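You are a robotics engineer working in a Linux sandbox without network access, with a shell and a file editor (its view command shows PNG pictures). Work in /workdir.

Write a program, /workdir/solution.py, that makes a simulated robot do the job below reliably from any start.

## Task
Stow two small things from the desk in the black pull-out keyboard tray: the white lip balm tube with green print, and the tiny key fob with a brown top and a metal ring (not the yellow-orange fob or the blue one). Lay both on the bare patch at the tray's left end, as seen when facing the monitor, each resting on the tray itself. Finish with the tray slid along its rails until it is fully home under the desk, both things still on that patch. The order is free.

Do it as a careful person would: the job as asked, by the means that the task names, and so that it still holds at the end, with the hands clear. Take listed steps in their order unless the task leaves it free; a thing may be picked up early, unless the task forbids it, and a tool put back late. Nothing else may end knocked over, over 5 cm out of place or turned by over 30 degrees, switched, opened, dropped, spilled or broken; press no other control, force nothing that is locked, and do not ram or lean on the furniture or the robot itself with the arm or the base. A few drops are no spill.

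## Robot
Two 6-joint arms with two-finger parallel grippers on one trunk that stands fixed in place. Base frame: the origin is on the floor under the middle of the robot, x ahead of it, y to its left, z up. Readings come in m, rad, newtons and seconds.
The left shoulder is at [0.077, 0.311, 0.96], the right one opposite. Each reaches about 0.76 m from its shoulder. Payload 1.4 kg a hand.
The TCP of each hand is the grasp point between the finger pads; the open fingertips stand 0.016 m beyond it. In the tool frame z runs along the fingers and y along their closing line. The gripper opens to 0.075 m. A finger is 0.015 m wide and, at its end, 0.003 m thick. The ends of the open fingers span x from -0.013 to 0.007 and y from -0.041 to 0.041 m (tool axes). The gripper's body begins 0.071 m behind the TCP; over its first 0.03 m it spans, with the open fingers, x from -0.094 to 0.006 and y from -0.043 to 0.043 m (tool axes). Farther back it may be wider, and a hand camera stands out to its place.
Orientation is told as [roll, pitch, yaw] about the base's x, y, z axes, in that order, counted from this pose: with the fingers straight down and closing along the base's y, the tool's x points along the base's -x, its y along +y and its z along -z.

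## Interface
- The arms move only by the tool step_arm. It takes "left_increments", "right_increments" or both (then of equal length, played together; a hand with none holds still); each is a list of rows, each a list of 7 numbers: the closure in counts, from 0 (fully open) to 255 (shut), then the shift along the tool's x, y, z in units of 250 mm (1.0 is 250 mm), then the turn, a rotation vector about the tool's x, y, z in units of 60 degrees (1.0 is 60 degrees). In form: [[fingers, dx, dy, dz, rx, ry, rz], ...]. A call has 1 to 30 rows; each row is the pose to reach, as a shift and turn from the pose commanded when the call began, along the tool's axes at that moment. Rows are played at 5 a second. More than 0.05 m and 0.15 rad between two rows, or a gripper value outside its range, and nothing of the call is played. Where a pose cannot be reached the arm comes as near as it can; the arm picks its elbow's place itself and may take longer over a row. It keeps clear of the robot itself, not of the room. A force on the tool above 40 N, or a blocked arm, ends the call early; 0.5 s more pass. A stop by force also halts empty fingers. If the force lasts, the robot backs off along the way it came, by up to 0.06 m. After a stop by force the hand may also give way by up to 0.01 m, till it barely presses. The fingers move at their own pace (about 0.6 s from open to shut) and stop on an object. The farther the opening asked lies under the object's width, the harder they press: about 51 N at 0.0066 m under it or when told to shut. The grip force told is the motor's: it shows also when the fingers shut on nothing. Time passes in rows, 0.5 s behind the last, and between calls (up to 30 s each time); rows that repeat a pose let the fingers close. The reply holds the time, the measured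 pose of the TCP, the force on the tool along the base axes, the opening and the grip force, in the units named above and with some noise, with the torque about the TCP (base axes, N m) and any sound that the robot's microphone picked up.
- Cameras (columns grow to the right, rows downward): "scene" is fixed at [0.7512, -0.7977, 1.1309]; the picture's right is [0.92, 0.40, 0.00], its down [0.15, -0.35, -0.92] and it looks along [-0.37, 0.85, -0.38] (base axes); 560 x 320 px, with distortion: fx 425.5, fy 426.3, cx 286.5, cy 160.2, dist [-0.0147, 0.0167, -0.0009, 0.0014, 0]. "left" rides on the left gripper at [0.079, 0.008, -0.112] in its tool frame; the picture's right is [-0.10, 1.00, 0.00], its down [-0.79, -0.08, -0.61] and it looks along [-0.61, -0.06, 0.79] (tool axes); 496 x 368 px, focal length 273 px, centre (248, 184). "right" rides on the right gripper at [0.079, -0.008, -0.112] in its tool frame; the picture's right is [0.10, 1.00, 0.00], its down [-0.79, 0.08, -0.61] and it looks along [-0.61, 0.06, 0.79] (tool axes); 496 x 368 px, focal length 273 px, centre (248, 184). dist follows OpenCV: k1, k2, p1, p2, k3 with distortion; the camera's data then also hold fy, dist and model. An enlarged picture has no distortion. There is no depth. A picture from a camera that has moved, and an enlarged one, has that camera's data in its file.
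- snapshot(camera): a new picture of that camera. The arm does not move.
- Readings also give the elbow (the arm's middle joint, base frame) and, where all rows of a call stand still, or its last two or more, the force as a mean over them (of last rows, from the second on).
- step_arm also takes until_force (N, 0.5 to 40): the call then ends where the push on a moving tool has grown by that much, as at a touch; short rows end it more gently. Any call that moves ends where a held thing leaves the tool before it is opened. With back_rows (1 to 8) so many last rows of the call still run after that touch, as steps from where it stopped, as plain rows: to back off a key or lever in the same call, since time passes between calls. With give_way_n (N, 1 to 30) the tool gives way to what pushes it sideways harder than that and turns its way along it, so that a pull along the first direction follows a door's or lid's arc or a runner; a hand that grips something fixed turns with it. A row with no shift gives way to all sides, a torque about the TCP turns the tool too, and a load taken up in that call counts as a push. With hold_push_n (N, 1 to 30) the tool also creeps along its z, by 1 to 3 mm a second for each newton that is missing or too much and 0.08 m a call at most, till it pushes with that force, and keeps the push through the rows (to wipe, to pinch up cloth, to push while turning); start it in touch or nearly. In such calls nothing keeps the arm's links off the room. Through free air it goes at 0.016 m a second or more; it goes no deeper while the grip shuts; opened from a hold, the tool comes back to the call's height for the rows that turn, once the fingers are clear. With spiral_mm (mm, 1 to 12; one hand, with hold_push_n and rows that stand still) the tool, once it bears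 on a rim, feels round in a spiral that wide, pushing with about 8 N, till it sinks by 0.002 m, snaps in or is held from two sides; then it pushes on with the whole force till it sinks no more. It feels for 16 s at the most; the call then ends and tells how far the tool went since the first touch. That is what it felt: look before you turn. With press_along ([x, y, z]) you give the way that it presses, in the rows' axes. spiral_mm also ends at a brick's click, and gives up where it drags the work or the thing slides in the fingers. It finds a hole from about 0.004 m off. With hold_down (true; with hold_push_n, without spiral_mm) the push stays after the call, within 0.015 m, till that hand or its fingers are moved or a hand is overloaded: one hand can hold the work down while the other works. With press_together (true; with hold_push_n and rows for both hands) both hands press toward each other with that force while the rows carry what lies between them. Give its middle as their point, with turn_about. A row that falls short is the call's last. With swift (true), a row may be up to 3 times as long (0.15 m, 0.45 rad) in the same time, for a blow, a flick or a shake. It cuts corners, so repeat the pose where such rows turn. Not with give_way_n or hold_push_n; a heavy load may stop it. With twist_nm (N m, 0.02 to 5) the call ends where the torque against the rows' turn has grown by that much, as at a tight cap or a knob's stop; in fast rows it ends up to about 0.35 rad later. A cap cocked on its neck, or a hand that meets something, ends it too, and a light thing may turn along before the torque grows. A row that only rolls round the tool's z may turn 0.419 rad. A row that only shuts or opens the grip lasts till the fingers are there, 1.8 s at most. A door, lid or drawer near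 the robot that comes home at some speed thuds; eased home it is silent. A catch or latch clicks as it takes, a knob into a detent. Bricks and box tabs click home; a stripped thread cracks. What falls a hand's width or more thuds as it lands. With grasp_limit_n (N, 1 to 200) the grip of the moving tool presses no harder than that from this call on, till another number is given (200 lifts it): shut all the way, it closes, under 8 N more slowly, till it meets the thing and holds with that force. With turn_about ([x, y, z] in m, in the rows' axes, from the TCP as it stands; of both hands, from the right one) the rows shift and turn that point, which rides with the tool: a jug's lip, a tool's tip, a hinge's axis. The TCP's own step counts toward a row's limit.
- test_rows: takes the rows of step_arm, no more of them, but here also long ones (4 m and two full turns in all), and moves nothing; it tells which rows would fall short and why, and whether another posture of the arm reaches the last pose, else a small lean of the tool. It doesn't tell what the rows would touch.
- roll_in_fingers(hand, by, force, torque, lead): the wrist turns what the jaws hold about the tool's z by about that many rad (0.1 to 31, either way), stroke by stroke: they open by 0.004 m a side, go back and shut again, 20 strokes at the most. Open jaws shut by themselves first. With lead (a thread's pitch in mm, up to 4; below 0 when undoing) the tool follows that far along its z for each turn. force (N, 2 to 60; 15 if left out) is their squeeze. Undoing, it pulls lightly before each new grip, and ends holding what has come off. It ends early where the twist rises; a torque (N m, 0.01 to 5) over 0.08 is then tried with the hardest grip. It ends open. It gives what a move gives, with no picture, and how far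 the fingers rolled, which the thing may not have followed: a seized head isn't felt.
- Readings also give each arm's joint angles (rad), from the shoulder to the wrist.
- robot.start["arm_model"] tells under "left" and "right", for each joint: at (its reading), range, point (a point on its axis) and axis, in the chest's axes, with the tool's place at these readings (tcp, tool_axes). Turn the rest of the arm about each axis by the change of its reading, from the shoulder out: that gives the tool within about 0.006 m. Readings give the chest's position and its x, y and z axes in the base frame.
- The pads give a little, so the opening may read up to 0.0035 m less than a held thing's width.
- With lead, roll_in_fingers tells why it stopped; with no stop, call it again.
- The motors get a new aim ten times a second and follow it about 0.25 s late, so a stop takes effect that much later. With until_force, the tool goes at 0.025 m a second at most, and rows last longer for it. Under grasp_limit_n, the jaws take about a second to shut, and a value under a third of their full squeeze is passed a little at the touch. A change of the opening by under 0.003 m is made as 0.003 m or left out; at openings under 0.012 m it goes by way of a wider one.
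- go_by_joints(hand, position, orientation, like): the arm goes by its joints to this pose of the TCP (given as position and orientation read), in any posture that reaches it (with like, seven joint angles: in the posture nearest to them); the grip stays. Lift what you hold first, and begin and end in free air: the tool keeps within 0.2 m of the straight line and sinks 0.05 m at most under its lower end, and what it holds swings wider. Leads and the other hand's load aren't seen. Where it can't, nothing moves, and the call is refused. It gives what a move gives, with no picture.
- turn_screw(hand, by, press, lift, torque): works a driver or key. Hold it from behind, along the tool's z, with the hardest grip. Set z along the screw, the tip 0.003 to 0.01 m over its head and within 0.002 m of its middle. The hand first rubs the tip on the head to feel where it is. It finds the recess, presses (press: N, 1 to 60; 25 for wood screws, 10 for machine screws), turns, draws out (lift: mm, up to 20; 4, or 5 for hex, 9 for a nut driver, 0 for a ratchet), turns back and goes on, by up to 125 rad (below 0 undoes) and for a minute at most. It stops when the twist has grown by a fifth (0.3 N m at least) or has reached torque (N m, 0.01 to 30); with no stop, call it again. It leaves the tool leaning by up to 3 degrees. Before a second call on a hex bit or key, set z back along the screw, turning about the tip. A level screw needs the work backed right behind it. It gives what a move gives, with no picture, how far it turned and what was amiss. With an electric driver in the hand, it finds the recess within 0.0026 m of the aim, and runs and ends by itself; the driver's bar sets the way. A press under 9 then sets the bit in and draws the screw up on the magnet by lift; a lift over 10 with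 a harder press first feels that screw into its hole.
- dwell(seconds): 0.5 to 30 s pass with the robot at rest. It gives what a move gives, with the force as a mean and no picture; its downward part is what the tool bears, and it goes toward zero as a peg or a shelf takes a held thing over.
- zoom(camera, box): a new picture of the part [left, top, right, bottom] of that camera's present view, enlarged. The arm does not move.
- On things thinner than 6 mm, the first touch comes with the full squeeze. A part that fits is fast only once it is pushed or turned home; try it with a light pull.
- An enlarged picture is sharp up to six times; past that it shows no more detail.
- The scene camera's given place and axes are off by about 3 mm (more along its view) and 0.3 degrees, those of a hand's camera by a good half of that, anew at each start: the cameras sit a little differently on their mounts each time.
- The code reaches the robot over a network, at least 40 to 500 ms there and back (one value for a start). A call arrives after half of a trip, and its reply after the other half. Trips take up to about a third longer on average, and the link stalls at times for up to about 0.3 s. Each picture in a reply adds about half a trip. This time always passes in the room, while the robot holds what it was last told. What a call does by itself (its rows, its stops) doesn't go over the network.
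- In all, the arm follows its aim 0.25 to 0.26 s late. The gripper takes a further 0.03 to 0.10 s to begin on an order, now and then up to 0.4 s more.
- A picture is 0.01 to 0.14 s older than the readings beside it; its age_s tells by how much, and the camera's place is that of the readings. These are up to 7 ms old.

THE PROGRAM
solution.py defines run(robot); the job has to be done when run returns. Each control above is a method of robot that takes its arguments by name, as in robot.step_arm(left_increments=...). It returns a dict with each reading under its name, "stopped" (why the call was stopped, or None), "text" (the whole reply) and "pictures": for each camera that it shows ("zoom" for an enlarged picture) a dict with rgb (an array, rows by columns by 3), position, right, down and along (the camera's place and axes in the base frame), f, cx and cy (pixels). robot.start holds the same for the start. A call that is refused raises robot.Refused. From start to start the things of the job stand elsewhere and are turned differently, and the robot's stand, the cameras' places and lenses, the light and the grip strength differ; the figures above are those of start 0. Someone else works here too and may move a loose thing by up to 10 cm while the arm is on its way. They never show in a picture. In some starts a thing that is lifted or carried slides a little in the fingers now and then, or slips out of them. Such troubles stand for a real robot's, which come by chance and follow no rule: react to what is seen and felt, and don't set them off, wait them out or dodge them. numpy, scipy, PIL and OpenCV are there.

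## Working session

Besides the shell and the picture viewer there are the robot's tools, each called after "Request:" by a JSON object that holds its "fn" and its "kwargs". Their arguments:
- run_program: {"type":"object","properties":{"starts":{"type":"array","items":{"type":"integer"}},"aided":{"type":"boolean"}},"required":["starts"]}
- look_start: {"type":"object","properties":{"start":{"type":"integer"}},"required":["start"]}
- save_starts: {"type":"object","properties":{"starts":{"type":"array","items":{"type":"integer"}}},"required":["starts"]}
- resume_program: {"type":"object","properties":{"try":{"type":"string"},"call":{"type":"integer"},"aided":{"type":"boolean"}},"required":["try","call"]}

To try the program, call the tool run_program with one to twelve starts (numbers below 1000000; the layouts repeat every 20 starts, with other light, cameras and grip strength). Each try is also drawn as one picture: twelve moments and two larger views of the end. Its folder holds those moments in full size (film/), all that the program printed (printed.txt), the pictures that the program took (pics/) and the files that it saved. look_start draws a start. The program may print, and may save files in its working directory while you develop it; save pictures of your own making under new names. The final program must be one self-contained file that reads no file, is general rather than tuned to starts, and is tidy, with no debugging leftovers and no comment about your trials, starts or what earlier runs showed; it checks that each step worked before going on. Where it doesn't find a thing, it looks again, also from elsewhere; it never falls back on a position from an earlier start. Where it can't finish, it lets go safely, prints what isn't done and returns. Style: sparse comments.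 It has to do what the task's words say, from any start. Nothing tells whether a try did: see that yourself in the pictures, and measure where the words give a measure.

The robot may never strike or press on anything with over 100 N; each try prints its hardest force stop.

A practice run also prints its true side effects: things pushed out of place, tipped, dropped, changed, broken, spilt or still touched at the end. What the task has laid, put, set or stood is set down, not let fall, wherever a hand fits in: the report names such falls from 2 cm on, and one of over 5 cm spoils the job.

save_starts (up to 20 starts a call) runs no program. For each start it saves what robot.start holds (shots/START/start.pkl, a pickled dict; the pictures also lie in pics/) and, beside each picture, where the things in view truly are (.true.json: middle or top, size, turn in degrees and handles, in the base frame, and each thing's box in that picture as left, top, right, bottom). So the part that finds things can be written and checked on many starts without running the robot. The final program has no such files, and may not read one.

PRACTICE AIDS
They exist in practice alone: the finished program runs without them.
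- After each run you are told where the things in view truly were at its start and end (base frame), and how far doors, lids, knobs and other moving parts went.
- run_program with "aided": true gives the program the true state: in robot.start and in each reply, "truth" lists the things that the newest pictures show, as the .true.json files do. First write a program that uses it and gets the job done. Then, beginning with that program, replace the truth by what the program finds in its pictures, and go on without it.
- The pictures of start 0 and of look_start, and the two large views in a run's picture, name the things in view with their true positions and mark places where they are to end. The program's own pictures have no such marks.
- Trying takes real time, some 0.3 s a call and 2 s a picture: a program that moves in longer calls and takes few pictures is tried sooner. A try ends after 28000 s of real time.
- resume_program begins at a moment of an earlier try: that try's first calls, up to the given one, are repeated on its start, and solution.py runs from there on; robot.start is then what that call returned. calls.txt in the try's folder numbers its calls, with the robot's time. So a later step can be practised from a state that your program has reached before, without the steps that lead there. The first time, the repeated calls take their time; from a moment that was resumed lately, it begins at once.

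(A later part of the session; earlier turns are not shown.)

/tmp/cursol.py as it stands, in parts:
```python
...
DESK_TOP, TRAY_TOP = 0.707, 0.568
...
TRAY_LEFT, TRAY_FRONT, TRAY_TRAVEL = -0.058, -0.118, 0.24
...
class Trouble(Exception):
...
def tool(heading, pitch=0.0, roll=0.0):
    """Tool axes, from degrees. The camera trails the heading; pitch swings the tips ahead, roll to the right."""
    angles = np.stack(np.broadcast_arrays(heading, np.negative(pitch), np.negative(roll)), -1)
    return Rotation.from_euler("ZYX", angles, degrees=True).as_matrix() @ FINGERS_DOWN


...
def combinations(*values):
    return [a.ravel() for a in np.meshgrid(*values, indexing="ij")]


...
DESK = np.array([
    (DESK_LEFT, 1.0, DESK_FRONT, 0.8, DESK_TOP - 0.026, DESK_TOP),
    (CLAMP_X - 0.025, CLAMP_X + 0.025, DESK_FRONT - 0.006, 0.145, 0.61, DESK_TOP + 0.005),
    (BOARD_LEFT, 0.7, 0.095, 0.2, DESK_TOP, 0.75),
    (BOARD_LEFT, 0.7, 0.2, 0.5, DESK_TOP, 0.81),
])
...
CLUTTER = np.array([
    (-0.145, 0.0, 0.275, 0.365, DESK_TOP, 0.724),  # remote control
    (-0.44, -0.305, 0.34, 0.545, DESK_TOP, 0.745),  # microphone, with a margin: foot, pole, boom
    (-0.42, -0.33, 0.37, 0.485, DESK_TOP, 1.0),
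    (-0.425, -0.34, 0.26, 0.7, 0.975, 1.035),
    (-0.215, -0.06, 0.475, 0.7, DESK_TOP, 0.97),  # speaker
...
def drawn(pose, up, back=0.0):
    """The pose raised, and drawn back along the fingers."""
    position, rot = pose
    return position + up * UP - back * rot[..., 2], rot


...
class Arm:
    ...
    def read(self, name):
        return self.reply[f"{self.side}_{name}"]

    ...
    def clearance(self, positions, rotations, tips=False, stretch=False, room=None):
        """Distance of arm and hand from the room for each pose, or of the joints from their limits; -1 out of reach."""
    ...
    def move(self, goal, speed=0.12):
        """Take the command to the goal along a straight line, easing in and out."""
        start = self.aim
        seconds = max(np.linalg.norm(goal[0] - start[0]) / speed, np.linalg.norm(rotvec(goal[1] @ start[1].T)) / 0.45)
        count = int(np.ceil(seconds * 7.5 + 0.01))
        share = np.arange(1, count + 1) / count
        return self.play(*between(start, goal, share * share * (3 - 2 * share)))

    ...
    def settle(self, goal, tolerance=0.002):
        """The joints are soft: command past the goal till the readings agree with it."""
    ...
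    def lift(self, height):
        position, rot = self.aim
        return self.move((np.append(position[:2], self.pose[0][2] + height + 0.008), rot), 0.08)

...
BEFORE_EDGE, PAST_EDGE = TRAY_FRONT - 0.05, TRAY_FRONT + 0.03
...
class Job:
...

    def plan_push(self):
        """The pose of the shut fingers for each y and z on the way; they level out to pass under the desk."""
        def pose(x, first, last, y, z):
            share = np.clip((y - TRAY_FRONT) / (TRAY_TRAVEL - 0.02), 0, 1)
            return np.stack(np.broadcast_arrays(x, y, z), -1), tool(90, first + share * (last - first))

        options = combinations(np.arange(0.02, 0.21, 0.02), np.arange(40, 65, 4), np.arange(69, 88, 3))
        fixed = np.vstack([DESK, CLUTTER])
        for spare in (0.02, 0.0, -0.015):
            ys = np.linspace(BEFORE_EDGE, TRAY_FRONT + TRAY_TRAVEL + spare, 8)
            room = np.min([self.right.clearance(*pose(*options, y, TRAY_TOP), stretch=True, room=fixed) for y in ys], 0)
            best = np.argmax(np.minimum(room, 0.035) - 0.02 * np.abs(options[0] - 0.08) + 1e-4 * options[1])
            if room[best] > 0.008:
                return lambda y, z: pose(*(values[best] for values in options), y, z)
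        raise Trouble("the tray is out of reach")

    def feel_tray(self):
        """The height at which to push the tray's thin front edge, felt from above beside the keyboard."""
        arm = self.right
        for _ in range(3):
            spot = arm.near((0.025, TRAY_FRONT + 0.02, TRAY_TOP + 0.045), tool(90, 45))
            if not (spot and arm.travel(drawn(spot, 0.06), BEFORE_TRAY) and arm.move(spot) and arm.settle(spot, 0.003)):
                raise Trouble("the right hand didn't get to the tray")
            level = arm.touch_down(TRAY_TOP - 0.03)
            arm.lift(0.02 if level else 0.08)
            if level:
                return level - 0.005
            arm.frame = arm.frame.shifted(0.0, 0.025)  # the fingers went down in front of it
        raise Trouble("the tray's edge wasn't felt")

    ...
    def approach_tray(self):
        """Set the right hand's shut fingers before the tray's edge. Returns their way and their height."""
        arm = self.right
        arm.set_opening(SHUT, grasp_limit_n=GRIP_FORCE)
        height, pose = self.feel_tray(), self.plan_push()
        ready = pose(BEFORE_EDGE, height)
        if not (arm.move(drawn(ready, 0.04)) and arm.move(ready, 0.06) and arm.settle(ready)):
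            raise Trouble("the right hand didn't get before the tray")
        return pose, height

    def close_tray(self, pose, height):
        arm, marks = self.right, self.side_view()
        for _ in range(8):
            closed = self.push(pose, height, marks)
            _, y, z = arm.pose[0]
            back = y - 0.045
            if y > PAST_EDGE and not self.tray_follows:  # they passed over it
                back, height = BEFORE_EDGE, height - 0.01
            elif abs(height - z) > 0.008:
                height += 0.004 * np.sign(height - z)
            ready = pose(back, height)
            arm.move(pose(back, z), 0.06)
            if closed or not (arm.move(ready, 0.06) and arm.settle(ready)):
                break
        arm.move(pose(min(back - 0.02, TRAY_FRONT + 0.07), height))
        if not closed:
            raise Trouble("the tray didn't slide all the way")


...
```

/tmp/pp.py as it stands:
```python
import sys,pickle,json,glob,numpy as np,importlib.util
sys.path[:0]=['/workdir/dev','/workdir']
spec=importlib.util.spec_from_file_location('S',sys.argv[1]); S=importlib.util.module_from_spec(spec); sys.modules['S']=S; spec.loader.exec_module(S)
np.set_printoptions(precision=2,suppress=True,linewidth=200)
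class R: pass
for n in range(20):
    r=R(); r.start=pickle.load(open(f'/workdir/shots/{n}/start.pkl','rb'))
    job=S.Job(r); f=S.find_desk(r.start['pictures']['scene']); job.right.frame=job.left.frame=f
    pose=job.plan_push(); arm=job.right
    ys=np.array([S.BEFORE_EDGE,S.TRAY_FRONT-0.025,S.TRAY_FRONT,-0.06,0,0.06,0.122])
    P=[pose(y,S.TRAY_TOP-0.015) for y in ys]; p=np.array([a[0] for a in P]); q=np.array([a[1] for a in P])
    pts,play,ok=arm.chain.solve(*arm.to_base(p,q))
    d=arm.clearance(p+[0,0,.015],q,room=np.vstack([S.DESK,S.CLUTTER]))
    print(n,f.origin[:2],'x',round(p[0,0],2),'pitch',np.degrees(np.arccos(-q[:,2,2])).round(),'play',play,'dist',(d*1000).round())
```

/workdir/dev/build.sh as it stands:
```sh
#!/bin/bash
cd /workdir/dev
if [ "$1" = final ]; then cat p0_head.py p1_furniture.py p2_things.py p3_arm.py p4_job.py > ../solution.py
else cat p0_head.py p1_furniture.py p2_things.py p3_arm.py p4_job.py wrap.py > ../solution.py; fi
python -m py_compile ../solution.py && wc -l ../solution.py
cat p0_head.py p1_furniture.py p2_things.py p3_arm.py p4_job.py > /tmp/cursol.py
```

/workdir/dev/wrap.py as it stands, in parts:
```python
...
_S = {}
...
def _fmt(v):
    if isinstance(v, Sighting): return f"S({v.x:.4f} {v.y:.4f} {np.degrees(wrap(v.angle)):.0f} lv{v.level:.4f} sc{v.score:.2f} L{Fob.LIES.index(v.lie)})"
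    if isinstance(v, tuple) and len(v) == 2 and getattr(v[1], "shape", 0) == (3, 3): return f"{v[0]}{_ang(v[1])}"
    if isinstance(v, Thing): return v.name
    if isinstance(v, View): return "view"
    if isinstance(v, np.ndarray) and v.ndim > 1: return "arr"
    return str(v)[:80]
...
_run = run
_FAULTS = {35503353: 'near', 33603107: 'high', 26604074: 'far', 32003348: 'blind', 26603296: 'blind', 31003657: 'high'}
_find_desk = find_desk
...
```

```bash
cd /workdir/dev; mkdir -p bak5; cp p[0-4]_*.py wrap.py bak5/; cat pushstat.py; python3 - <<'E'
p='p4_job.py'; s=open(p).read()
old=s[s.index("    def plan_push(self):"):s.index("    def feel_tray(self):")]
new='''    def plan_push(self):
        """The pose of the shut fingers for each y and z on the way; they level out to pass under the desk."""
        def pose(x, first, last, y, z):
            share = np.minimum((y - TRAY_FRONT) / (TRAY_TRAVEL - 0.02), 1)
            return np.stack(np.broadcast_arrays(x, y, z), -1), tool(90, first + share * (last - first))

        options = combinations(np.arange(0.02, 0.21, 0.02), np.arange(40, 65, 4), np.arange(69, 88, 3))
        fixed = np.vstack([DESK, CLUTTER])
        for spare in (0.02, 0.0, -0.015):
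            ys = np.linspace(BEFORE_EDGE, TRAY_FRONT + TRAY_TRAVEL + spare, 8)
            rooms = [self.right.clearance(*pose(*options, y, TRAY_TOP), stretch=True, room=fixed) for y in ys]
            rooms = np.minimum(rooms, 0.03)
            best = np.argmax(rooms.min(0) + rooms.mean(0) - 0.02 * np.abs(options[0] - 0.08) + 1e-4 * options[1])
            if rooms[:, best].min() > 0.008:
                return lambda y, z: pose(*(values[best] for values in options), y, z)
        raise Trouble("the tray is out of reach")

'''
open(p,'w').write(s.replace(old,new))
E
cat p0_head.py p1_furniture.py p2_things.py p3_arm.py p4_job.py > /tmp/cursol.py; python3 /tmp/pp.py /tmp/cursol.py
```

```text
import re,sys,glob,numpy as np
def arr(s): return np.array([float(v) for v in s.split()])
for pat in sys.argv[1:]:
  for d in sorted(glob.glob(pat)):
    try: T=open(d+'/trace.txt').read().split('\n')
    except Exception: continue
    rows=[]; seg=[]
    for l in T:
        m=re.match(r'  push \[\d+\] @\[(.*?)\]\((.*?)\) d\[(.*?)\] F\[(.*?)\] tray (.*)',l)
        if m and m.group(5)!='None': seg.append((arr(m.group(1)),arr(m.group(2).replace(',',' ')),arr(m.group(3)),arr(m.group(4)),float(m.group(5))))
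        if 'feel_tray' in l: seg=[]
        m=re.search(r'push\(<.*>, (.*)\) -> (\w+)',l)
        if m:
            h=float(m.group(1)); S=[s for s in seg if s[3][1]<-5]; seg=[]
            if not S: continue
            mv=[s for s in S if s[4]<S[0][4]-.002] or S
            pick=[S[0],mv[0],mv[len(mv)//3],mv[2*len(mv)//3],mv[-1]]
            print(d[5:].ljust(12),m.group(2)[0],f'x{S[0][0][0]:.2f} h{h*1000:.0f}',' | '.join(f"{s[4]*1000:3.0f}: z{(s[0][2]-h)*1000:+3.0f} p{s[1][1]:.0f} d{s[2][1]:3.0f},{s[2][2]:2.0f} F{-s[3][1]:2.0f},{s[3][2]:2.0f}" for s in pick))
0 [ 0.48 -0.11] x 0.06 pitch [40. 44. 48. 57. 67. 77. 84.] play [0.74 0.66 0.58 0.41 0.27 0.2  0.21] dist [113. 117. 123. 136. 106.  65.  22.]
1 [ 0.49 -0.03] x 0.02 pitch [40. 44. 48. 57. 66. 75. 81.] play [0.46 0.42 0.38 0.3  0.26 0.26 0.14] dist [ 77.  84.  93. 113.  97.  54.  17.]
2 [ 0.38 -0.09] x 0.2 pitch [40. 44. 48. 57. 67. 77. 84.] play [1.02 0.93 0.84 0.61 0.38 0.22 0.24] dist [121. 126. 130. 139. 106.  65.  22.]
3 [ 0.5  -0.05] x 0.02 pitch [45. 49. 52. 60. 68. 75. 81.] play [0.35 0.32 0.29 0.24 0.22 0.25 0.15] dist [ 73.  82.  93. 115.  98.  54.  17.]
4 [ 0.42 -0.12] x 0.18 pitch [59. 62. 64. 69. 75. 80. 84.] play [0.93 0.8  0.68 0.44 0.29 0.25 0.17] dist [104. 112. 119. 134. 120.  71.  22.]
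5 [ 0.49 -0.1 ] x 0.04 pitch [35. 39. 44. 55. 65. 76. 84.] play [0.78 0.7  0.62 0.44 0.29 0.2  0.22] dist [117. 120. 124. 135. 103.  63.  22.]
6 [ 0.46 -0.08] x 0.1 pitch [40. 44. 48. 57. 67. 77. 84.] play [0.72 0.65 0.57 0.41 0.27 0.2  0.2 ] dist [113. 118. 123. 137. 106.  65.  22.]
7 [ 0.49 -0.05] x 0.02 pitch [45. 49. 52. 60. 68. 75. 81.] play [0.36 0.33 0.3  0.25 0.23 0.26 0.13] dist [ 74.  83.  94. 115.  98.  54.  17.]
8 [ 0.41 -0.11] x 0.18 pitch [55. 57. 60. 66. 73. 79. 84.] play [0.9  0.78 0.67 0.45 0.29 0.23 0.21] dist [108. 115. 122. 137. 116.  69.  22.]
9 [ 0.46 -0.  ] x 0.06 pitch [40. 44. 48. 57. 66. 75. 81.] play [0.46 0.42 0.38 0.3  0.25 0.26 0.15] dist [ 77.  85.  93. 113. 103.  60.  17.]
10 [ 0.41 -0.05] x 0.16 pitch [40. 44. 48. 57. 67. 77. 84.] play [0.78 0.71 0.63 0.45 0.29 0.21 0.22] dist [118. 122. 127. 139. 106.  65.  22.]
11 [ 0.46 -0.02] x 0.04 pitch [30. 35. 40. 52. 64. 76. 84.] play [0.74 0.66 0.58 0.4  0.26 0.18 0.2 ] dist [ 95.  97. 100. 110.  99.  62.  22.]
12 [ 0.38 -0.07] x 0.2 pitch [30. 35. 40. 52. 64. 76. 84.] play [1.05 0.97 0.88 0.64 0.4  0.2  0.22] dist [133. 135. 138. 136.  99.  62.  22.]
13 [ 0.45 -0.08] x 0.12 pitch [45. 48. 52. 60. 69. 78. 84.] play [0.7  0.62 0.55 0.39 0.27 0.22 0.17] dist [111. 117. 124. 139. 110.  66.  22.]
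14 [ 0.48 -0.11] x 0.08 pitch [45. 48. 52. 60. 69. 78. 84.] play [0.7  0.63 0.56 0.4  0.28 0.23 0.15] dist [113. 119. 126. 140. 110.  66.  22.]
15 [ 0.46 -0.09] x 0.1 pitch [45. 48. 52. 60. 69. 78. 84.] play [0.69 0.62 0.54 0.38 0.26 0.21 0.18] dist [110. 116. 122. 138. 110.  66.  22.]
16 [ 0.49 -0.06] x 0.02 pitch [35. 39. 44. 55. 65. 76. 84.] play [0.66 0.59 0.52 0.37 0.25 0.19 0.17] dist [ 98. 102. 106. 120.  97.  55.  22.]
17 [ 0.49 -0.12] x 0.06 pitch [40. 44. 48. 57. 67. 77. 84.] play [0.76 0.68 0.61 0.43 0.29 0.21 0.2 ] dist [117. 121. 126. 139. 106.  65.  22.]
18 [ 0.45 -0.09] x 0.12 pitch [45. 48. 52. 60. 69. 78. 84.] play [0.75 0.67 0.59 0.42 0.29 0.23 0.17] dist [115. 121. 127. 141. 110.  66.  22.]
19 [ 0.42 -0.12] x 0.18 pitch [59. 62. 64. 69. 75. 80. 84.] play [0.94 0.81 0.68 0.43 0.28 0.24 0.19] dist [104. 112. 119. 134. 120.  71.  22.]
```

```bash
cd /workdir/dev; python3 - <<'E'
p='p4_job.py'; s=open(p).read()
s=s.replace("share = np.minimum((y - TRAY_FRONT) / (TRAY_TRAVEL - 0.02), 1)","share = np.interp(y - TRAY_FRONT, [-0.05, 0.0, 0.09, 0.17, TRAY_TRAVEL - 0.02], [-0.2, 0.0, 0.2, 0.6, 1.0])")
open(p,'w').write(s)
E
cat p0_head.py p1_furniture.py p2_things.py p3_arm.py p4_job.py > /tmp/cursol.py; python3 /tmp/pp.py /tmp/cursol.py; python3 pushstat.py '../runs/035*' '../runs/036*' | cut -c1-220
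```

```text
0 [ 0.48 -0.11] x 0.06 pitch [55. 58. 60. 63. 68. 76. 84.] play [0.39 0.32 0.27 0.26 0.25 0.23 0.21] dist [ 78.  88. 100. 127. 108.  63.  22.]
1 [ 0.49 -0.03] x 0.02 pitch [46. 49. 52. 56. 62. 71. 81.] play [0.27 0.26 0.25 0.33 0.36 0.34 0.14] dist [ 62.  73.  85. 115.  94.  52.  17.]
2 [ 0.38 -0.09] x 0.2 pitch [60. 62. 64. 67. 71. 77. 84.] play [0.79 0.65 0.53 0.38 0.28 0.21 0.24] dist [ 88.  95. 102. 125. 113.  65.  22.]
3 [ 0.5  -0.05] x 0.02 pitch [46. 49. 52. 56. 62. 71. 81.] play [0.32 0.3  0.29 0.35 0.38 0.35 0.15] dist [ 71.  81.  93. 122.  94.  52.  17.]
4 [ 0.42 -0.12] x 0.18 pitch [60. 62. 64. 67. 71. 77. 84.] play [0.93 0.8  0.68 0.51 0.4  0.32 0.17] dist [104. 111. 119. 138. 113.  65.  22.]
5 [ 0.49 -0.1 ] x 0.04 pitch [50. 53. 56. 60. 66. 75. 84.] play [0.39 0.34 0.29 0.3  0.28 0.24 0.22] dist [ 76.  86.  97. 125. 103.  60.  22.]
6 [ 0.46 -0.08] x 0.1 pitch [55. 58. 60. 63. 68. 76. 84.] play [0.36 0.3  0.25 0.25 0.25 0.23 0.2 ] dist [ 77.  88. 100. 127. 108.  63.  22.]
7 [ 0.49 -0.05] x 0.02 pitch [46. 49. 52. 56. 62. 71. 81.] play [0.33 0.31 0.3  0.36 0.38 0.35 0.13] dist [ 72.  82.  94. 122.  94.  52.  17.]
8 [ 0.41 -0.11] x 0.18 pitch [60. 62. 64. 67. 71. 77. 84.] play [0.83 0.7  0.59 0.44 0.35 0.29 0.21] dist [100. 107. 115. 136. 113.  65.  22.]
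9 [ 0.46 -0.  ] x 0.06 pitch [46. 49. 52. 56. 62. 71. 81.] play [0.28 0.26 0.25 0.33 0.36 0.34 0.15] dist [ 62.  73.  85. 114.  96.  54.  17.]
10 [ 0.41 -0.05] x 0.16 pitch [55. 58. 60. 63. 68. 76. 84.] play [0.46 0.38 0.32 0.29 0.27 0.24 0.22] dist [ 83.  93. 104. 130. 108.  63.  22.]
11 [ 0.46 -0.02] x 0.04 pitch [41. 44. 48. 53. 60. 72. 84.] play [0.39 0.35 0.32 0.37 0.35 0.26 0.2 ] dist [ 62.  70.  79. 108.  93.  55.  22.]
12 [ 0.38 -0.07] x 0.2 pitch [50. 53. 56. 60. 66. 75. 84.] play [0.71 0.62 0.53 0.43 0.34 0.23 0.22] dist [ 88.  96. 104. 129. 103.  60.  22.]
13 [ 0.45 -0.08] x 0.12 pitch [55. 58. 60. 63. 68. 76. 84.] play [0.48 0.4  0.34 0.32 0.29 0.26 0.17] dist [ 88.  98. 110. 134. 108.  63.  22.]
14 [ 0.48 -0.11] x 0.08 pitch [60. 62. 64. 67. 71. 77. 84.] play [0.37 0.3  0.24 0.23 0.23 0.24 0.15] dist [ 84.  95. 105. 131. 113.  65.  22.]
15 [ 0.46 -0.09] x 0.1 pitch [55. 58. 60. 63. 68. 76. 84.] play [0.47 0.4  0.34 0.31 0.29 0.26 0.18] dist [ 87.  97. 109. 133. 108.  63.  22.]
16 [ 0.49 -0.06] x 0.02 pitch [46. 49. 52. 56. 63. 73. 84.] play [0.34 0.3  0.27 0.32 0.32 0.26 0.17] dist [ 68.  77.  88. 117.  95.  53.  22.]
17 [ 0.49 -0.12] x 0.06 pitch [55. 58. 60. 63. 68. 76. 84.] play [0.41 0.35 0.29 0.28 0.26 0.24 0.2 ] dist [ 81.  92. 103. 130. 108.  63.  22.]
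18 [ 0.45 -0.09] x 0.12 pitch [60. 62. 64. 67. 71. 77. 84.] play [0.44 0.36 0.29 0.25 0.24 0.24 0.17] dist [ 85.  97. 105. 132. 113.  65.  22.]
19 [ 0.42 -0.12] x 0.18 pitch [60. 62. 64. 67. 71. 77. 84.] play [0.94 0.8  0.68 0.51 0.4  0.31 0.19] dist [104. 112. 119. 138. 113.  65.  22.]
ns/035_start1015 F x0.08 h568 240: z -6 p49 d 18, 6 F 8, 7 | 234: z-10 p37 d 79,44 F18, 9 | 211: z-10 p37 d 81,44 F19,10 | 156: z-15 p44 d 76,52 F21,16 |  45: z-19 p66 d 46,49 F18,10
ns/035_start1015 T x0.08 h572  45: z +2 p79 d  9,-7 F18,16 |  32: z +2 p80 d 15,-1 F17,13 |  13: z +2 p81 d 15, 3 F18,12 |   3: z +2 p82 d 16, 3 F17,13 |  -0: z +2 p84 d 22, 6 F26,16
ns/035_start2022 T x0.20 h562 240: z +2 p65 d 10,-0 F 8, 5 | 237: z +2 p62 d 33,12 F20, 9 |  98: z +3 p76 d 31,10 F22,13 |  17: z +5 p84 d 27, 6 F22,12 |  -0: z +5 p85 d 28, 5 F27,17
ns/035_start829 F x0.04 h547 240: z -5 p46 d 16, 5 F 6, 4 | 236: z-10 p31 d 96,49 F20,10 | 225: z-10 p31 d 96,49 F20,11 | 198: z-11 p34 d 94,51 F22,17 | 145: z-16 p45 d 77,57 F20,12
ns/035_start829 T x0.04 h551 140: z +1 p66 d 11,-4 F17,19 | 128: z +1 p67 d 19, 2 F18,16 |  32: z -2 p82 d 21,14 F20,12 |  17: z -2 p84 d 23,16 F21,12 |  -0: z -3 p84 d 23,16 F26,14
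ns/036_start2000 F x0.08 h556 240: z -3 p65 d 15, 1 F11,10 | 237: z -7 p61 d 35,20 F16, 4 | 157: z -7 p68 d 34,22 F16,13 |  51: z -6 p80 d 27,19 F19,13 |  40: z-19 p77 d 41,45 F17, 6
ns/036_start2000 T x0.09 h560  38: z -0 p85 d 15,-2 F16,11 |  34: z -0 p85 d 22, 7 F18, 7 |  19: z -0 p83 d 21, 9 F17, 9 |   5: z -0 p84 d 20, 7 F17, 9 |  -0: z -0 p84 d 23, 8 F24,15
ns/036_start2002 F x0.20 h590 240: z +3 p68 d 10,-4 F 8, 9 | 240: z +3 p68 d 10,-4 F 8, 9 | 240: z +3 p68 d 10,-4 F 8, 9 | 240: z +3 p68 d 10,-4 F 8, 9 | 240: z +3 p68 d 10,-4 F 8, 9
ns/036_start2002 F x0.20 h580 240: z +2 p67 d  6,-2 F 6, 6 | 240: z +2 p67 d  6,-2 F 6, 6 | 240: z +2 p67 d  6,-2 F 6, 6 | 240: z +2 p67 d  6,-2 F 6, 6 | 240: z +2 p67 d  6,-2 F 6, 6
ns/036_start2002 T x0.20 h570 240: z +2 p64 d  9,-1 F 8, 6 | 235: z +3 p62 d 26, 7 F17, 9 | 138: z +5 p69 d 25, 6 F18,15 |  20: z +6 p82 d 17,-4 F18,16 |  -0: z +6 p83 d 17,-5 F25,17
ns/036_start2005 T x0.06 h557 240: z +0 p59 d 12, 4 F 7, 2 | 236: z -0 p58 d 25,10 F15, 7 | 116: z -3 p69 d 28,18 F16,11 |  21: z -6 p80 d 25,22 F16, 8 |  -0: z -6 p82 d 28,23 F24,15
ns/036_start2012 T x0.18 h575 239: z +2 p64 d  6,-3 F 8, 6 | 235: z +3 p64 d 13, 1 F10, 5 | 186: z +4 p63 d 16, 2 F12,11 |  17: z +5 p81 d  8,-5 F11,10 |  -0: z +6 p83 d 17,-2 F18,11
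ns/036_start2016 T x0.02 h562 240: z +0 p55 d 19, 3 F11,10 | 234: z +1 p51 d 41,15 F22,18 |  73: z -1 p72 d 26,15 F23,16 |  24: z -2 p80 d 21,12 F21,14 |  -0: z -2 p81 d 20,11 F27,15
ns/036_start829 T x0.06 h546 240: z +0 p47 d 15, 1 F11,10 | 234: z +2 p42 d 45,14 F21,18 |  98: z -5 p65 d 35,25 F19,12 |  21: z-10 p80 d 32,33 F21,11 |  -0: z-11 p81 d  0, 0 F11,10
```

```bash
cd /workdir/dev; python3 - <<'E'
p='p4_job.py'; s=open(p).read()
s=s.replace("[-0.05, 0.0, 0.09, 0.17, TRAY_TRAVEL - 0.02], [-0.2, 0.0, 0.2, 0.6, 1.0])","[-0.05, 0.0, 0.16, TRAY_TRAVEL - 0.02], [-0.2, 0.0, 0.58, 1.0])")
s=s.replace("rooms = np.minimum(rooms, 0.03)","rooms = np.minimum(rooms, 0.026)")
old=s[s.index("        height, pose = self.feel_tray(), self.plan_push()"):s.index("    def close_tray(")]
new='''        height = self.feel_tray()
        for _ in range(3):
            pose = self.plan_push()
            ready = pose(BEFORE_EDGE, height)
            if arm.move(drawn(ready, 0.04)) and arm.move(ready, 0.06) and arm.settle(ready):
                return pose, height
            arm.chain.low[4] += 0.08  # the wrist may stop short of its range: leave it more play
            arm.lift(0.04)
        raise Trouble("the right hand didn't get before the tray")

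'''
s=s.replace(old,new)
open(p,'w').write(s)
E
cat p0_head.py p1_furniture.py p2_things.py p3_arm.py p4_job.py > /tmp/cursol.py; python3 /tmp/pp.py /tmp/cursol.py
```

```text
0 [ 0.48 -0.11] x 0.06 pitch [55. 58. 60. 65. 70. 77. 84.] play [0.39 0.32 0.27 0.2  0.19 0.2  0.21] dist [ 78.  88. 100. 124. 112.  65.  22.]
1 [ 0.49 -0.03] x 0.02 pitch [46. 49. 52. 58. 64. 72. 81.] play [0.27 0.26 0.25 0.26 0.29 0.31 0.14] dist [ 62.  73.  85. 110.  96.  53.  17.]
2 [ 0.38 -0.09] x 0.2 pitch [60. 62. 64. 68. 73. 78. 84.] play [0.79 0.65 0.53 0.33 0.23 0.19 0.24] dist [ 88.  95. 102. 123. 116.  67.  22.]
3 [ 0.5  -0.05] x 0.02 pitch [46. 49. 52. 58. 64. 72. 81.] play [0.32 0.3  0.29 0.28 0.3  0.32 0.15] dist [ 71.  81.  93. 118.  96.  53.  17.]
4 [ 0.42 -0.12] x 0.16 pitch [60. 62. 64. 68. 73. 78. 84.] play [0.82 0.69 0.57 0.37 0.27 0.23 0.28] dist [ 93. 101. 108. 129. 116.  67.  22.]
5 [ 0.49 -0.1 ] x 0.04 pitch [50. 53. 56. 62. 68. 76. 84.] play [0.39 0.34 0.29 0.23 0.22 0.21 0.22] dist [ 76.  86.  97. 122. 107.  62.  22.]
6 [ 0.46 -0.08] x 0.1 pitch [55. 58. 60. 65. 70. 77. 84.] play [0.36 0.3  0.25 0.2  0.19 0.21 0.2 ] dist [ 77.  88. 100. 125. 112.  65.  22.]
7 [ 0.49 -0.05] x 0.02 pitch [51. 53. 56. 61. 67. 74. 81.] play [0.19 0.18 0.18 0.2  0.25 0.3  0.13] dist [ 61.  74.  87. 113.  97.  53.  17.]
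8 [ 0.41 -0.11] x 0.18 pitch [60. 62. 64. 68. 73. 78. 84.] play [0.83 0.7  0.59 0.4  0.3  0.26 0.21] dist [100. 107. 115. 134. 116.  67.  22.]
9 [ 0.46 -0.  ] x 0.06 pitch [46. 49. 52. 58. 64. 72. 81.] play [0.28 0.26 0.25 0.26 0.29 0.31 0.15] dist [ 62.  73.  85. 110. 101.  56.  17.]
10 [ 0.41 -0.05] x 0.16 pitch [55. 58. 60. 65. 70. 77. 84.] play [0.46 0.38 0.32 0.24 0.21 0.21 0.22] dist [ 83.  93. 104. 127. 112.  65.  22.]
11 [ 0.46 -0.02] x 0.04 pitch [46. 49. 52. 59. 66. 75. 84.] play [0.23 0.21 0.19 0.18 0.2  0.2  0.2 ] dist [ 49.  59.  71.  97. 103.  60.  22.]
12 [ 0.38 -0.07] x 0.2 pitch [50. 53. 56. 62. 68. 76. 84.] play [0.71 0.62 0.53 0.37 0.28 0.2  0.22] dist [ 88.  96. 104. 125. 107.  62.  22.]
13 [ 0.45 -0.08] x 0.12 pitch [55. 58. 60. 65. 70. 77. 84.] play [0.48 0.4  0.34 0.26 0.24 0.24 0.17] dist [ 88.  98. 110. 131. 112.  65.  22.]
14 [ 0.48 -0.11] x 0.08 pitch [55. 58. 60. 65. 70. 77. 84.] play [0.48 0.41 0.35 0.27 0.25 0.25 0.15] dist [ 91. 101. 111. 133. 112.  65.  22.]
15 [ 0.46 -0.09] x 0.1 pitch [55. 58. 60. 65. 70. 77. 84.] play [0.47 0.4  0.34 0.26 0.23 0.23 0.18] dist [ 87.  97. 109. 130. 112.  65.  22.]
16 [ 0.49 -0.06] x 0.02 pitch [46. 49. 52. 59. 66. 75. 84.] play [0.34 0.3  0.27 0.24 0.24 0.23 0.17] dist [ 68.  77.  88. 112.  97.  54.  22.]
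17 [ 0.49 -0.12] x 0.06 pitch [55. 58. 60. 65. 70. 77. 84.] play [0.41 0.35 0.29 0.22 0.21 0.22 0.2 ] dist [ 81.  92. 103. 127. 112.  65.  22.]
18 [ 0.45 -0.09] x 0.12 pitch [60. 62. 64. 68. 73. 78. 84.] play [0.44 0.36 0.29 0.21 0.2  0.22 0.17] dist [ 85.  97. 105. 130. 116.  67.  22.]
19 [ 0.42 -0.12] x 0.16 pitch [60. 62. 64. 68. 73. 78. 84.] play [0.83 0.69 0.57 0.37 0.26 0.22 0.27] dist [ 93. 101. 108. 128. 116.  67.  22.]
```

```bash
cd /workdir/dev; sed -i 's/rooms = np.minimum(rooms, 0.026)/rooms = np.minimum(rooms, 0.028)/' p4_job.py; python3 - <<'E'
s=open('wrap.py').read()
s=s.replace("_FAULTS = {35503353: 'near', 33603107: 'high', 26604074: 'far', 32003348: 'blind', 26603296: 'blind', 31003657: 'high'}",
'''_FAULTS = {}
_FLAT = True
_plan_push = Job.plan_push
def _pp(self):
    pose = _plan_push(self)
    print("plan_push", _fmt(pose(BEFORE_EDGE, 0.56)), _fmt(pose(0.12, 0.56)))
    if _FLAT and not _S.get("flat"):
        _S["flat"] = 1
        return lambda y, z: (np.array([0.04, y, z]), tool(90, 53))
    return pose
Job.plan_push = _pp''')
open('wrap.py','w').write(s)
E
./build.sh; python3 /tmp/pp.py /tmp/cursol.py | cut -c1-120
```

```text
1361 ../solution.py
0 [ 0.48 -0.11] x 0.06 pitch [50. 53. 56. 62. 68. 76. 84.] play [0.49 0.43 0.37 0.29 0.25 0.23 0.21] dist [ 87.  96. 106
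1 [ 0.49 -0.03] x 0.02 pitch [46. 49. 52. 58. 64. 72. 81.] play [0.27 0.26 0.25 0.26 0.29 0.31 0.14] dist [ 62.  73.  85
2 [ 0.38 -0.09] x 0.2 pitch [55. 58. 60. 65. 70. 77. 84.] play [0.84 0.72 0.61 0.42 0.3  0.22 0.24] dist [ 94. 102. 109.
3 [ 0.5  -0.05] x 0.02 pitch [46. 49. 52. 58. 64. 72. 81.] play [0.32 0.3  0.29 0.28 0.3  0.32 0.15] dist [ 71.  81.  93
4 [ 0.42 -0.12] x 0.18 pitch [60. 62. 64. 68. 73. 78. 84.] play [0.93 0.8  0.68 0.47 0.35 0.3  0.17] dist [104. 111. 119
5 [ 0.49 -0.1 ] x 0.04 pitch [50. 53. 56. 62. 68. 76. 84.] play [0.39 0.34 0.29 0.23 0.22 0.21 0.22] dist [ 76.  86.  97
6 [ 0.46 -0.08] x 0.1 pitch [50. 53. 56. 62. 68. 76. 84.] play [0.47 0.41 0.36 0.29 0.26 0.24 0.2 ] dist [ 87.  96. 106.
7 [ 0.49 -0.05] x 0.02 pitch [46. 49. 52. 58. 64. 72. 81.] play [0.33 0.31 0.3  0.29 0.31 0.32 0.13] dist [ 72.  82.  94
8 [ 0.41 -0.11] x 0.18 pitch [60. 62. 64. 68. 73. 78. 84.] play [0.83 0.7  0.59 0.4  0.3  0.26 0.21] dist [100. 107. 115
9 [ 0.46 -0.  ] x 0.06 pitch [46. 49. 52. 58. 64. 72. 81.] play [0.28 0.26 0.25 0.26 0.29 0.31 0.15] dist [ 62.  73.  85
10 [ 0.41 -0.05] x 0.16 pitch [55. 58. 60. 65. 70. 77. 84.] play [0.46 0.38 0.32 0.24 0.21 0.21 0.22] dist [ 83.  93. 10
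11 [ 0.46 -0.02] x 0.04 pitch [41. 44. 48. 56. 63. 73. 84.] play [0.39 0.35 0.32 0.28 0.26 0.23 0.2 ] dist [ 62.  70.  7
12 [ 0.38 -0.07] x 0.2 pitch [50. 53. 56. 62. 68. 76. 84.] play [0.71 0.62 0.53 0.37 0.28 0.2  0.22] dist [ 88.  96. 104
13 [ 0.45 -0.08] x 0.12 pitch [55. 58. 60. 65. 70. 77. 84.] play [0.48 0.4  0.34 0.26 0.24 0.24 0.17] dist [ 88.  98. 11
14 [ 0.48 -0.11] x 0.08 pitch [55. 58. 60. 65. 70. 77. 84.] play [0.48 0.41 0.35 0.27 0.25 0.25 0.15] dist [ 91. 101. 11
15 [ 0.46 -0.09] x 0.1 pitch [55. 58. 60. 65. 70. 77. 84.] play [0.47 0.4  0.34 0.26 0.23 0.23 0.18] dist [ 87.  97. 109
16 [ 0.49 -0.06] x 0.02 pitch [46. 49. 52. 59. 66. 75. 84.] play [0.34 0.3  0.27 0.24 0.24 0.23 0.17] dist [ 68.  77.  8
17 [ 0.49 -0.12] x 0.06 pitch [55. 58. 60. 65. 70. 77. 84.] play [0.41 0.35 0.29 0.22 0.21 0.22 0.2 ] dist [ 81.  92. 10
18 [ 0.45 -0.09] x 0.12 pitch [55. 58. 60. 65. 70. 77. 84.] play [0.54 0.46 0.39 0.29 0.26 0.25 0.17] dist [ 93. 102. 11
19 [ 0.42 -0.12] x 0.18 pitch [60. 62. 64. 68. 73. 78. 84.] play [0.94 0.8  0.68 0.46 0.35 0.29 0.19] dist [104. 112. 11
```

Request:
{"fn": "run_program", "kwargs": {"starts": [3009,109], "aided": true}}

```text
start 3009: the program ran to its end; ended at 252 s after 194 calls; force stops 0; side effects: none; picture: runs/042_start3009/film.png
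truly, at the start (base frame, m): lip balm middle [0.432, 0.205, 0.715], turned -45.0 degrees; keyboard tray top [0.451, -0.013, 0.568], turned -45.0 degrees; brown key fob middle [0.391, 0.272, 0.712], turned -61.0 degrees; keyboard tray middle [0.678, -0.178, 0.558], slid to 0.24 (shut 0.0, open 0.24); brown key fob's button middle [0.406, 0.267, 0.72], slid to -0.0 (shut 0.0, open 0.004); lip balm cap middle [0.413, 0.186, 0.715], turned -45.0 degrees; white remote's on button middle [0.573, 0.283, 0.723], slid to -0.0 (shut 0.0, open 0.001); white remote's cooler button middle [0.588, 0.269, 0.723], slid to -0.0 (shut 0.0, open 0.001); white remote's warmer button middle [0.593, 0.286, 0.723], slid to -0.0 (shut 0.0, open 0.001); microphone boom middle [0.506, 0.563, 1.003], turned to -0.0 degrees (shut 0.0, open 35.0); white remote control middle [0.624, 0.267, 0.715], turned 72.0 degrees; left clamp knob middle [0.477, 0.127, 0.637], turned to 0.0 degrees (shut 0.0, open 90.0); microphone stand middle [0.501, 0.562, 0.834], turned -45.0 degrees; left ctrl key middle [0.461, -0.111, 0.593], slid to -0.0 (shut 0.0, open 0.004); left shift key middle [0.482, -0.104, 0.594], slid to -0.0 (shut 0.0, open 0.004); system key middle [0.478, -0.128, 0.593], slid to -0.0 (shut 0.0, open 0.004)
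truly, at the end (base frame, m): lip balm middle [0.585, 0.158, 0.576], turned -44.0 degrees; keyboard tray top [0.621, 0.157, 0.568], turned -45.0 degrees; brown key fob middle [0.597, 0.125, 0.573], turned -153.0 degrees; keyboard tray middle [0.848, -0.008, 0.558], slid to -0.0 (shut 0.0, open 0.24); left clamp knob middle [0.477, 0.127, 0.637], turned to 0.0 degrees (shut 0.0, open 90.0); left ctrl key middle [0.631, 0.059, 0.593], slid to -0.0 (shut 0.0, open 0.004); system key middle [0.648, 0.042, 0.593], slid to -0.0 (shut 0.0, open 0.004); brown key fob's button middle [0.591, 0.111, 0.581], slid to -0.0 (shut 0.0, open 0.004); left Alt key middle [0.664, 0.025, 0.593], slid to -0.0 (shut 0.0, open 0.004); lip balm cap middle [0.566, 0.139, 0.576], turned -44.0 degrees; left shift key middle [0.651, 0.065, 0.594], slid to -0.0 (shut 0.0, open 0.004); Z key middle [0.673, 0.043, 0.594], slid to -0.0 (shut 0.0, open 0.004); X key middle [0.686, 0.03, 0.594], slid to -0.0 (shut 0.0, open 0.004); caps lock key middle [0.661, 0.082, 0.595], slid to -0.0 (shut 0.0, open 0.004); C key middle [0.7, 0.016, 0.594], slid to -0.0 (shut 0.0, open 0.004); A key middle [0.68, 0.063, 0.595], slid to -0.0 (shut 0.0, open 0.004)
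truly, parts that move: keyboard tray slides from 0 (shut) to 240 (open) mm: 240 at the start, -0 to 240 on the way, -0 at the end; brown key fob's button slides from 0 (shut) to 4 (open) mm: -0 at the start, -0 to -0 on the way, -0 at the end; white remote's on button slides from 0 (shut) to 1 (open) mm: -0 at the start, -0 to -0 on the way, -0 at the end; white remote's cooler button slides from 0 (shut) to 1 (open) mm: -0 at the start, -0 to -0 on the way, -0 at the end; white remote's warmer button slides from 0 (shut) to 1 (open) mm: -0 at the start, -0 to -0 on the way, -0 at the end; microphone boom turns from 0 (shut) to 35 (open) degrees: -0 at the start, -0 to -0 on the way, -0 at the end; left clamp knob turns from 0 (shut) to 90 (open) degrees: 0 at the start, 0 to 0 on the way, 0 at the end; left ctrl key slides from 0 (shut) to 4 (open) mm: -0 at the start, -0 to -0 on the way, -0 at the end
fault None
   !! 144 ['right hand out of reach, approached as far as the arm can: row 2 (row 2: joint 4 at its end (1 is 
[144 t166.0] settle([ 0.04   -0.168   0.5465](90,53,0)) -> False @[ 0.0312 -0.1856  0.5311](86,46,-5) d[ 9. 18
Done: the key fob and the lip balm lie on the patch, and the tray is home.
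true origin in final frame [ 0.0103 -0.0015  0.568 ]

start 109: the program ran to its end; ended at 269 s after 185 calls; force stops 1, the hardest at 40 N; side effects: none; picture: runs/042_start109/film.png
truly, at the start (base frame, m): lip balm middle [0.432, 0.205, 0.715], turned -45.0 degrees; keyboard tray top [0.451, -0.012, 0.568], turned -45.0 degrees; brown key fob middle [0.391, 0.272, 0.712], turned -61.0 degrees; keyboard tray middle [0.678, -0.178, 0.558], slid to 0.24 (shut 0.0, open 0.24); brown key fob's button middle [0.406, 0.267, 0.72], slid to -0.0 (shut 0.0, open 0.004); lip balm cap middle [0.413, 0.186, 0.715], turned -45.0 degrees; white remote's on button middle [0.573, 0.284, 0.723], slid to -0.0 (shut 0.0, open 0.001); white remote's cooler button middle [0.588, 0.27, 0.723], slid to -0.0 (shut 0.0, open 0.001); white remote's warmer button middle [0.593, 0.286, 0.723], slid to -0.0 (shut 0.0, open 0.001); white remote's mode button middle [0.608, 0.272, 0.723], slid to -0.0 (shut 0.0, open 0.001); microphone boom swivel middle [0.479, 0.548, 0.977], turned to -0.0 degrees (shut 0.0, open 60.0); white remote control middle [0.624, 0.267, 0.715], turned 72.0 degrees; microphone boom wing knob middle [0.458, 0.568, 0.979], turned to 0.0 degrees (shut 0.0, open 90.0); microphone boom middle [0.506, 0.563, 1.003], turned to -0.0 degrees (shut 0.0, open 35.0); left clamp knob middle [0.477, 0.127, 0.637], turned to 0.0 degrees (shut 0.0, open 90.0); left speaker grille middle [0.697, 0.43, 0.849], turned -44.0 degrees
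truly, at the end (base frame, m): lip balm middle [0.589, 0.159, 0.576], turned -43.0 degrees; brown key fob middle [0.6, 0.123, 0.573], turned -151.0 degrees; keyboard tray middle [0.848, -0.008, 0.558], slid to -0.0 (shut 0.0, open 0.24); left clamp knob middle [0.477, 0.127, 0.637], turned to 0.0 degrees (shut 0.0, open 90.0); left ctrl key middle [0.631, 0.059, 0.593], slid to -0.0 (shut 0.0, open 0.004); system key middle [0.648, 0.042, 0.593], slid to -0.0 (shut 0.0, open 0.004); brown key fob's button middle [0.595, 0.108, 0.581], slid to -0.0 (shut 0.0, open 0.004); left Alt key middle [0.664, 0.025, 0.593], slid to -0.0 (shut 0.0, open 0.004); lip balm cap middle [0.571, 0.139, 0.576], turned -43.0 degrees; left shift key middle [0.651, 0.065, 0.594], slid to -0.0 (shut 0.0, open 0.004); X key middle [0.686, 0.03, 0.594], slid to -0.0 (shut 0.0, open 0.004); caps lock key middle [0.661, 0.082, 0.595], slid to -0.0 (shut 0.0, open 0.004); space key middle [0.715, -0.026, 0.593], slid to -0.0 (shut 0.0, open 0.004); A key middle [0.68, 0.064, 0.595], slid to -0.0 (shut 0.0, open 0.004); V key middle [0.713, 0.003, 0.594], slid to -0.0 (shut 0.0, open 0.004); S key middle [0.693, 0.05, 0.595], slid to -0.0 (shut 0.0, open 0.004)
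truly, parts that move: keyboard tray slides from 0 (shut) to 240 (open) mm: 240 at the start, -0 to 240 on the way, -0 at the end; brown key fob's button slides from 0 (shut) to 4 (open) mm: -0 at the start, -0 to -0 on the way, -0 at the end; white remote's on button slides from 0 (shut) to 1 (open) mm: -0 at the start, -0 to -0 on the way, -0 at the end; white remote's cooler button slides from 0 (shut) to 1 (open) mm: -0 at the start, -0 to -0 on the way, -0 at the end; white remote's warmer button slides from 0 (shut) to 1 (open) mm: -0 at the start, -0 to -0 on the way, -0 at the end; white remote's mode button slides from 0 (shut) to 1 (open) mm: -0 at the start, -0 to -0 on the way, -0 at the end; microphone boom swivel turns from 0 (shut) to 60 (open) degrees: -0 at the start, -0 to -0 on the way, -0 at the end; microphone boom wing knob turns from 0 (shut) to 90 (open) degrees: 0 at the start, 0 to 0 on the way, 0 at the end
fault None
   !! 131 ['right hand out of reach, approached as far as the arm can: row 3 (row 3: joint 4 at its end (1 is 
[131 t170.1] settle([ 0.04   -0.168   0.5468](90,53,0)) -> False @[ 0.0339 -0.1773  0.5363](87,50,-4) d[10. 14
   !! 183 ['stopped in row 6 (right hand): the force on the tool passed its limit at 40 N (the readings are fr
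Done: the key fob and the lip balm lie on the patch, and the tray is home.
true origin in final frame [ 0.0097 -0.0014  0.568 ]
```

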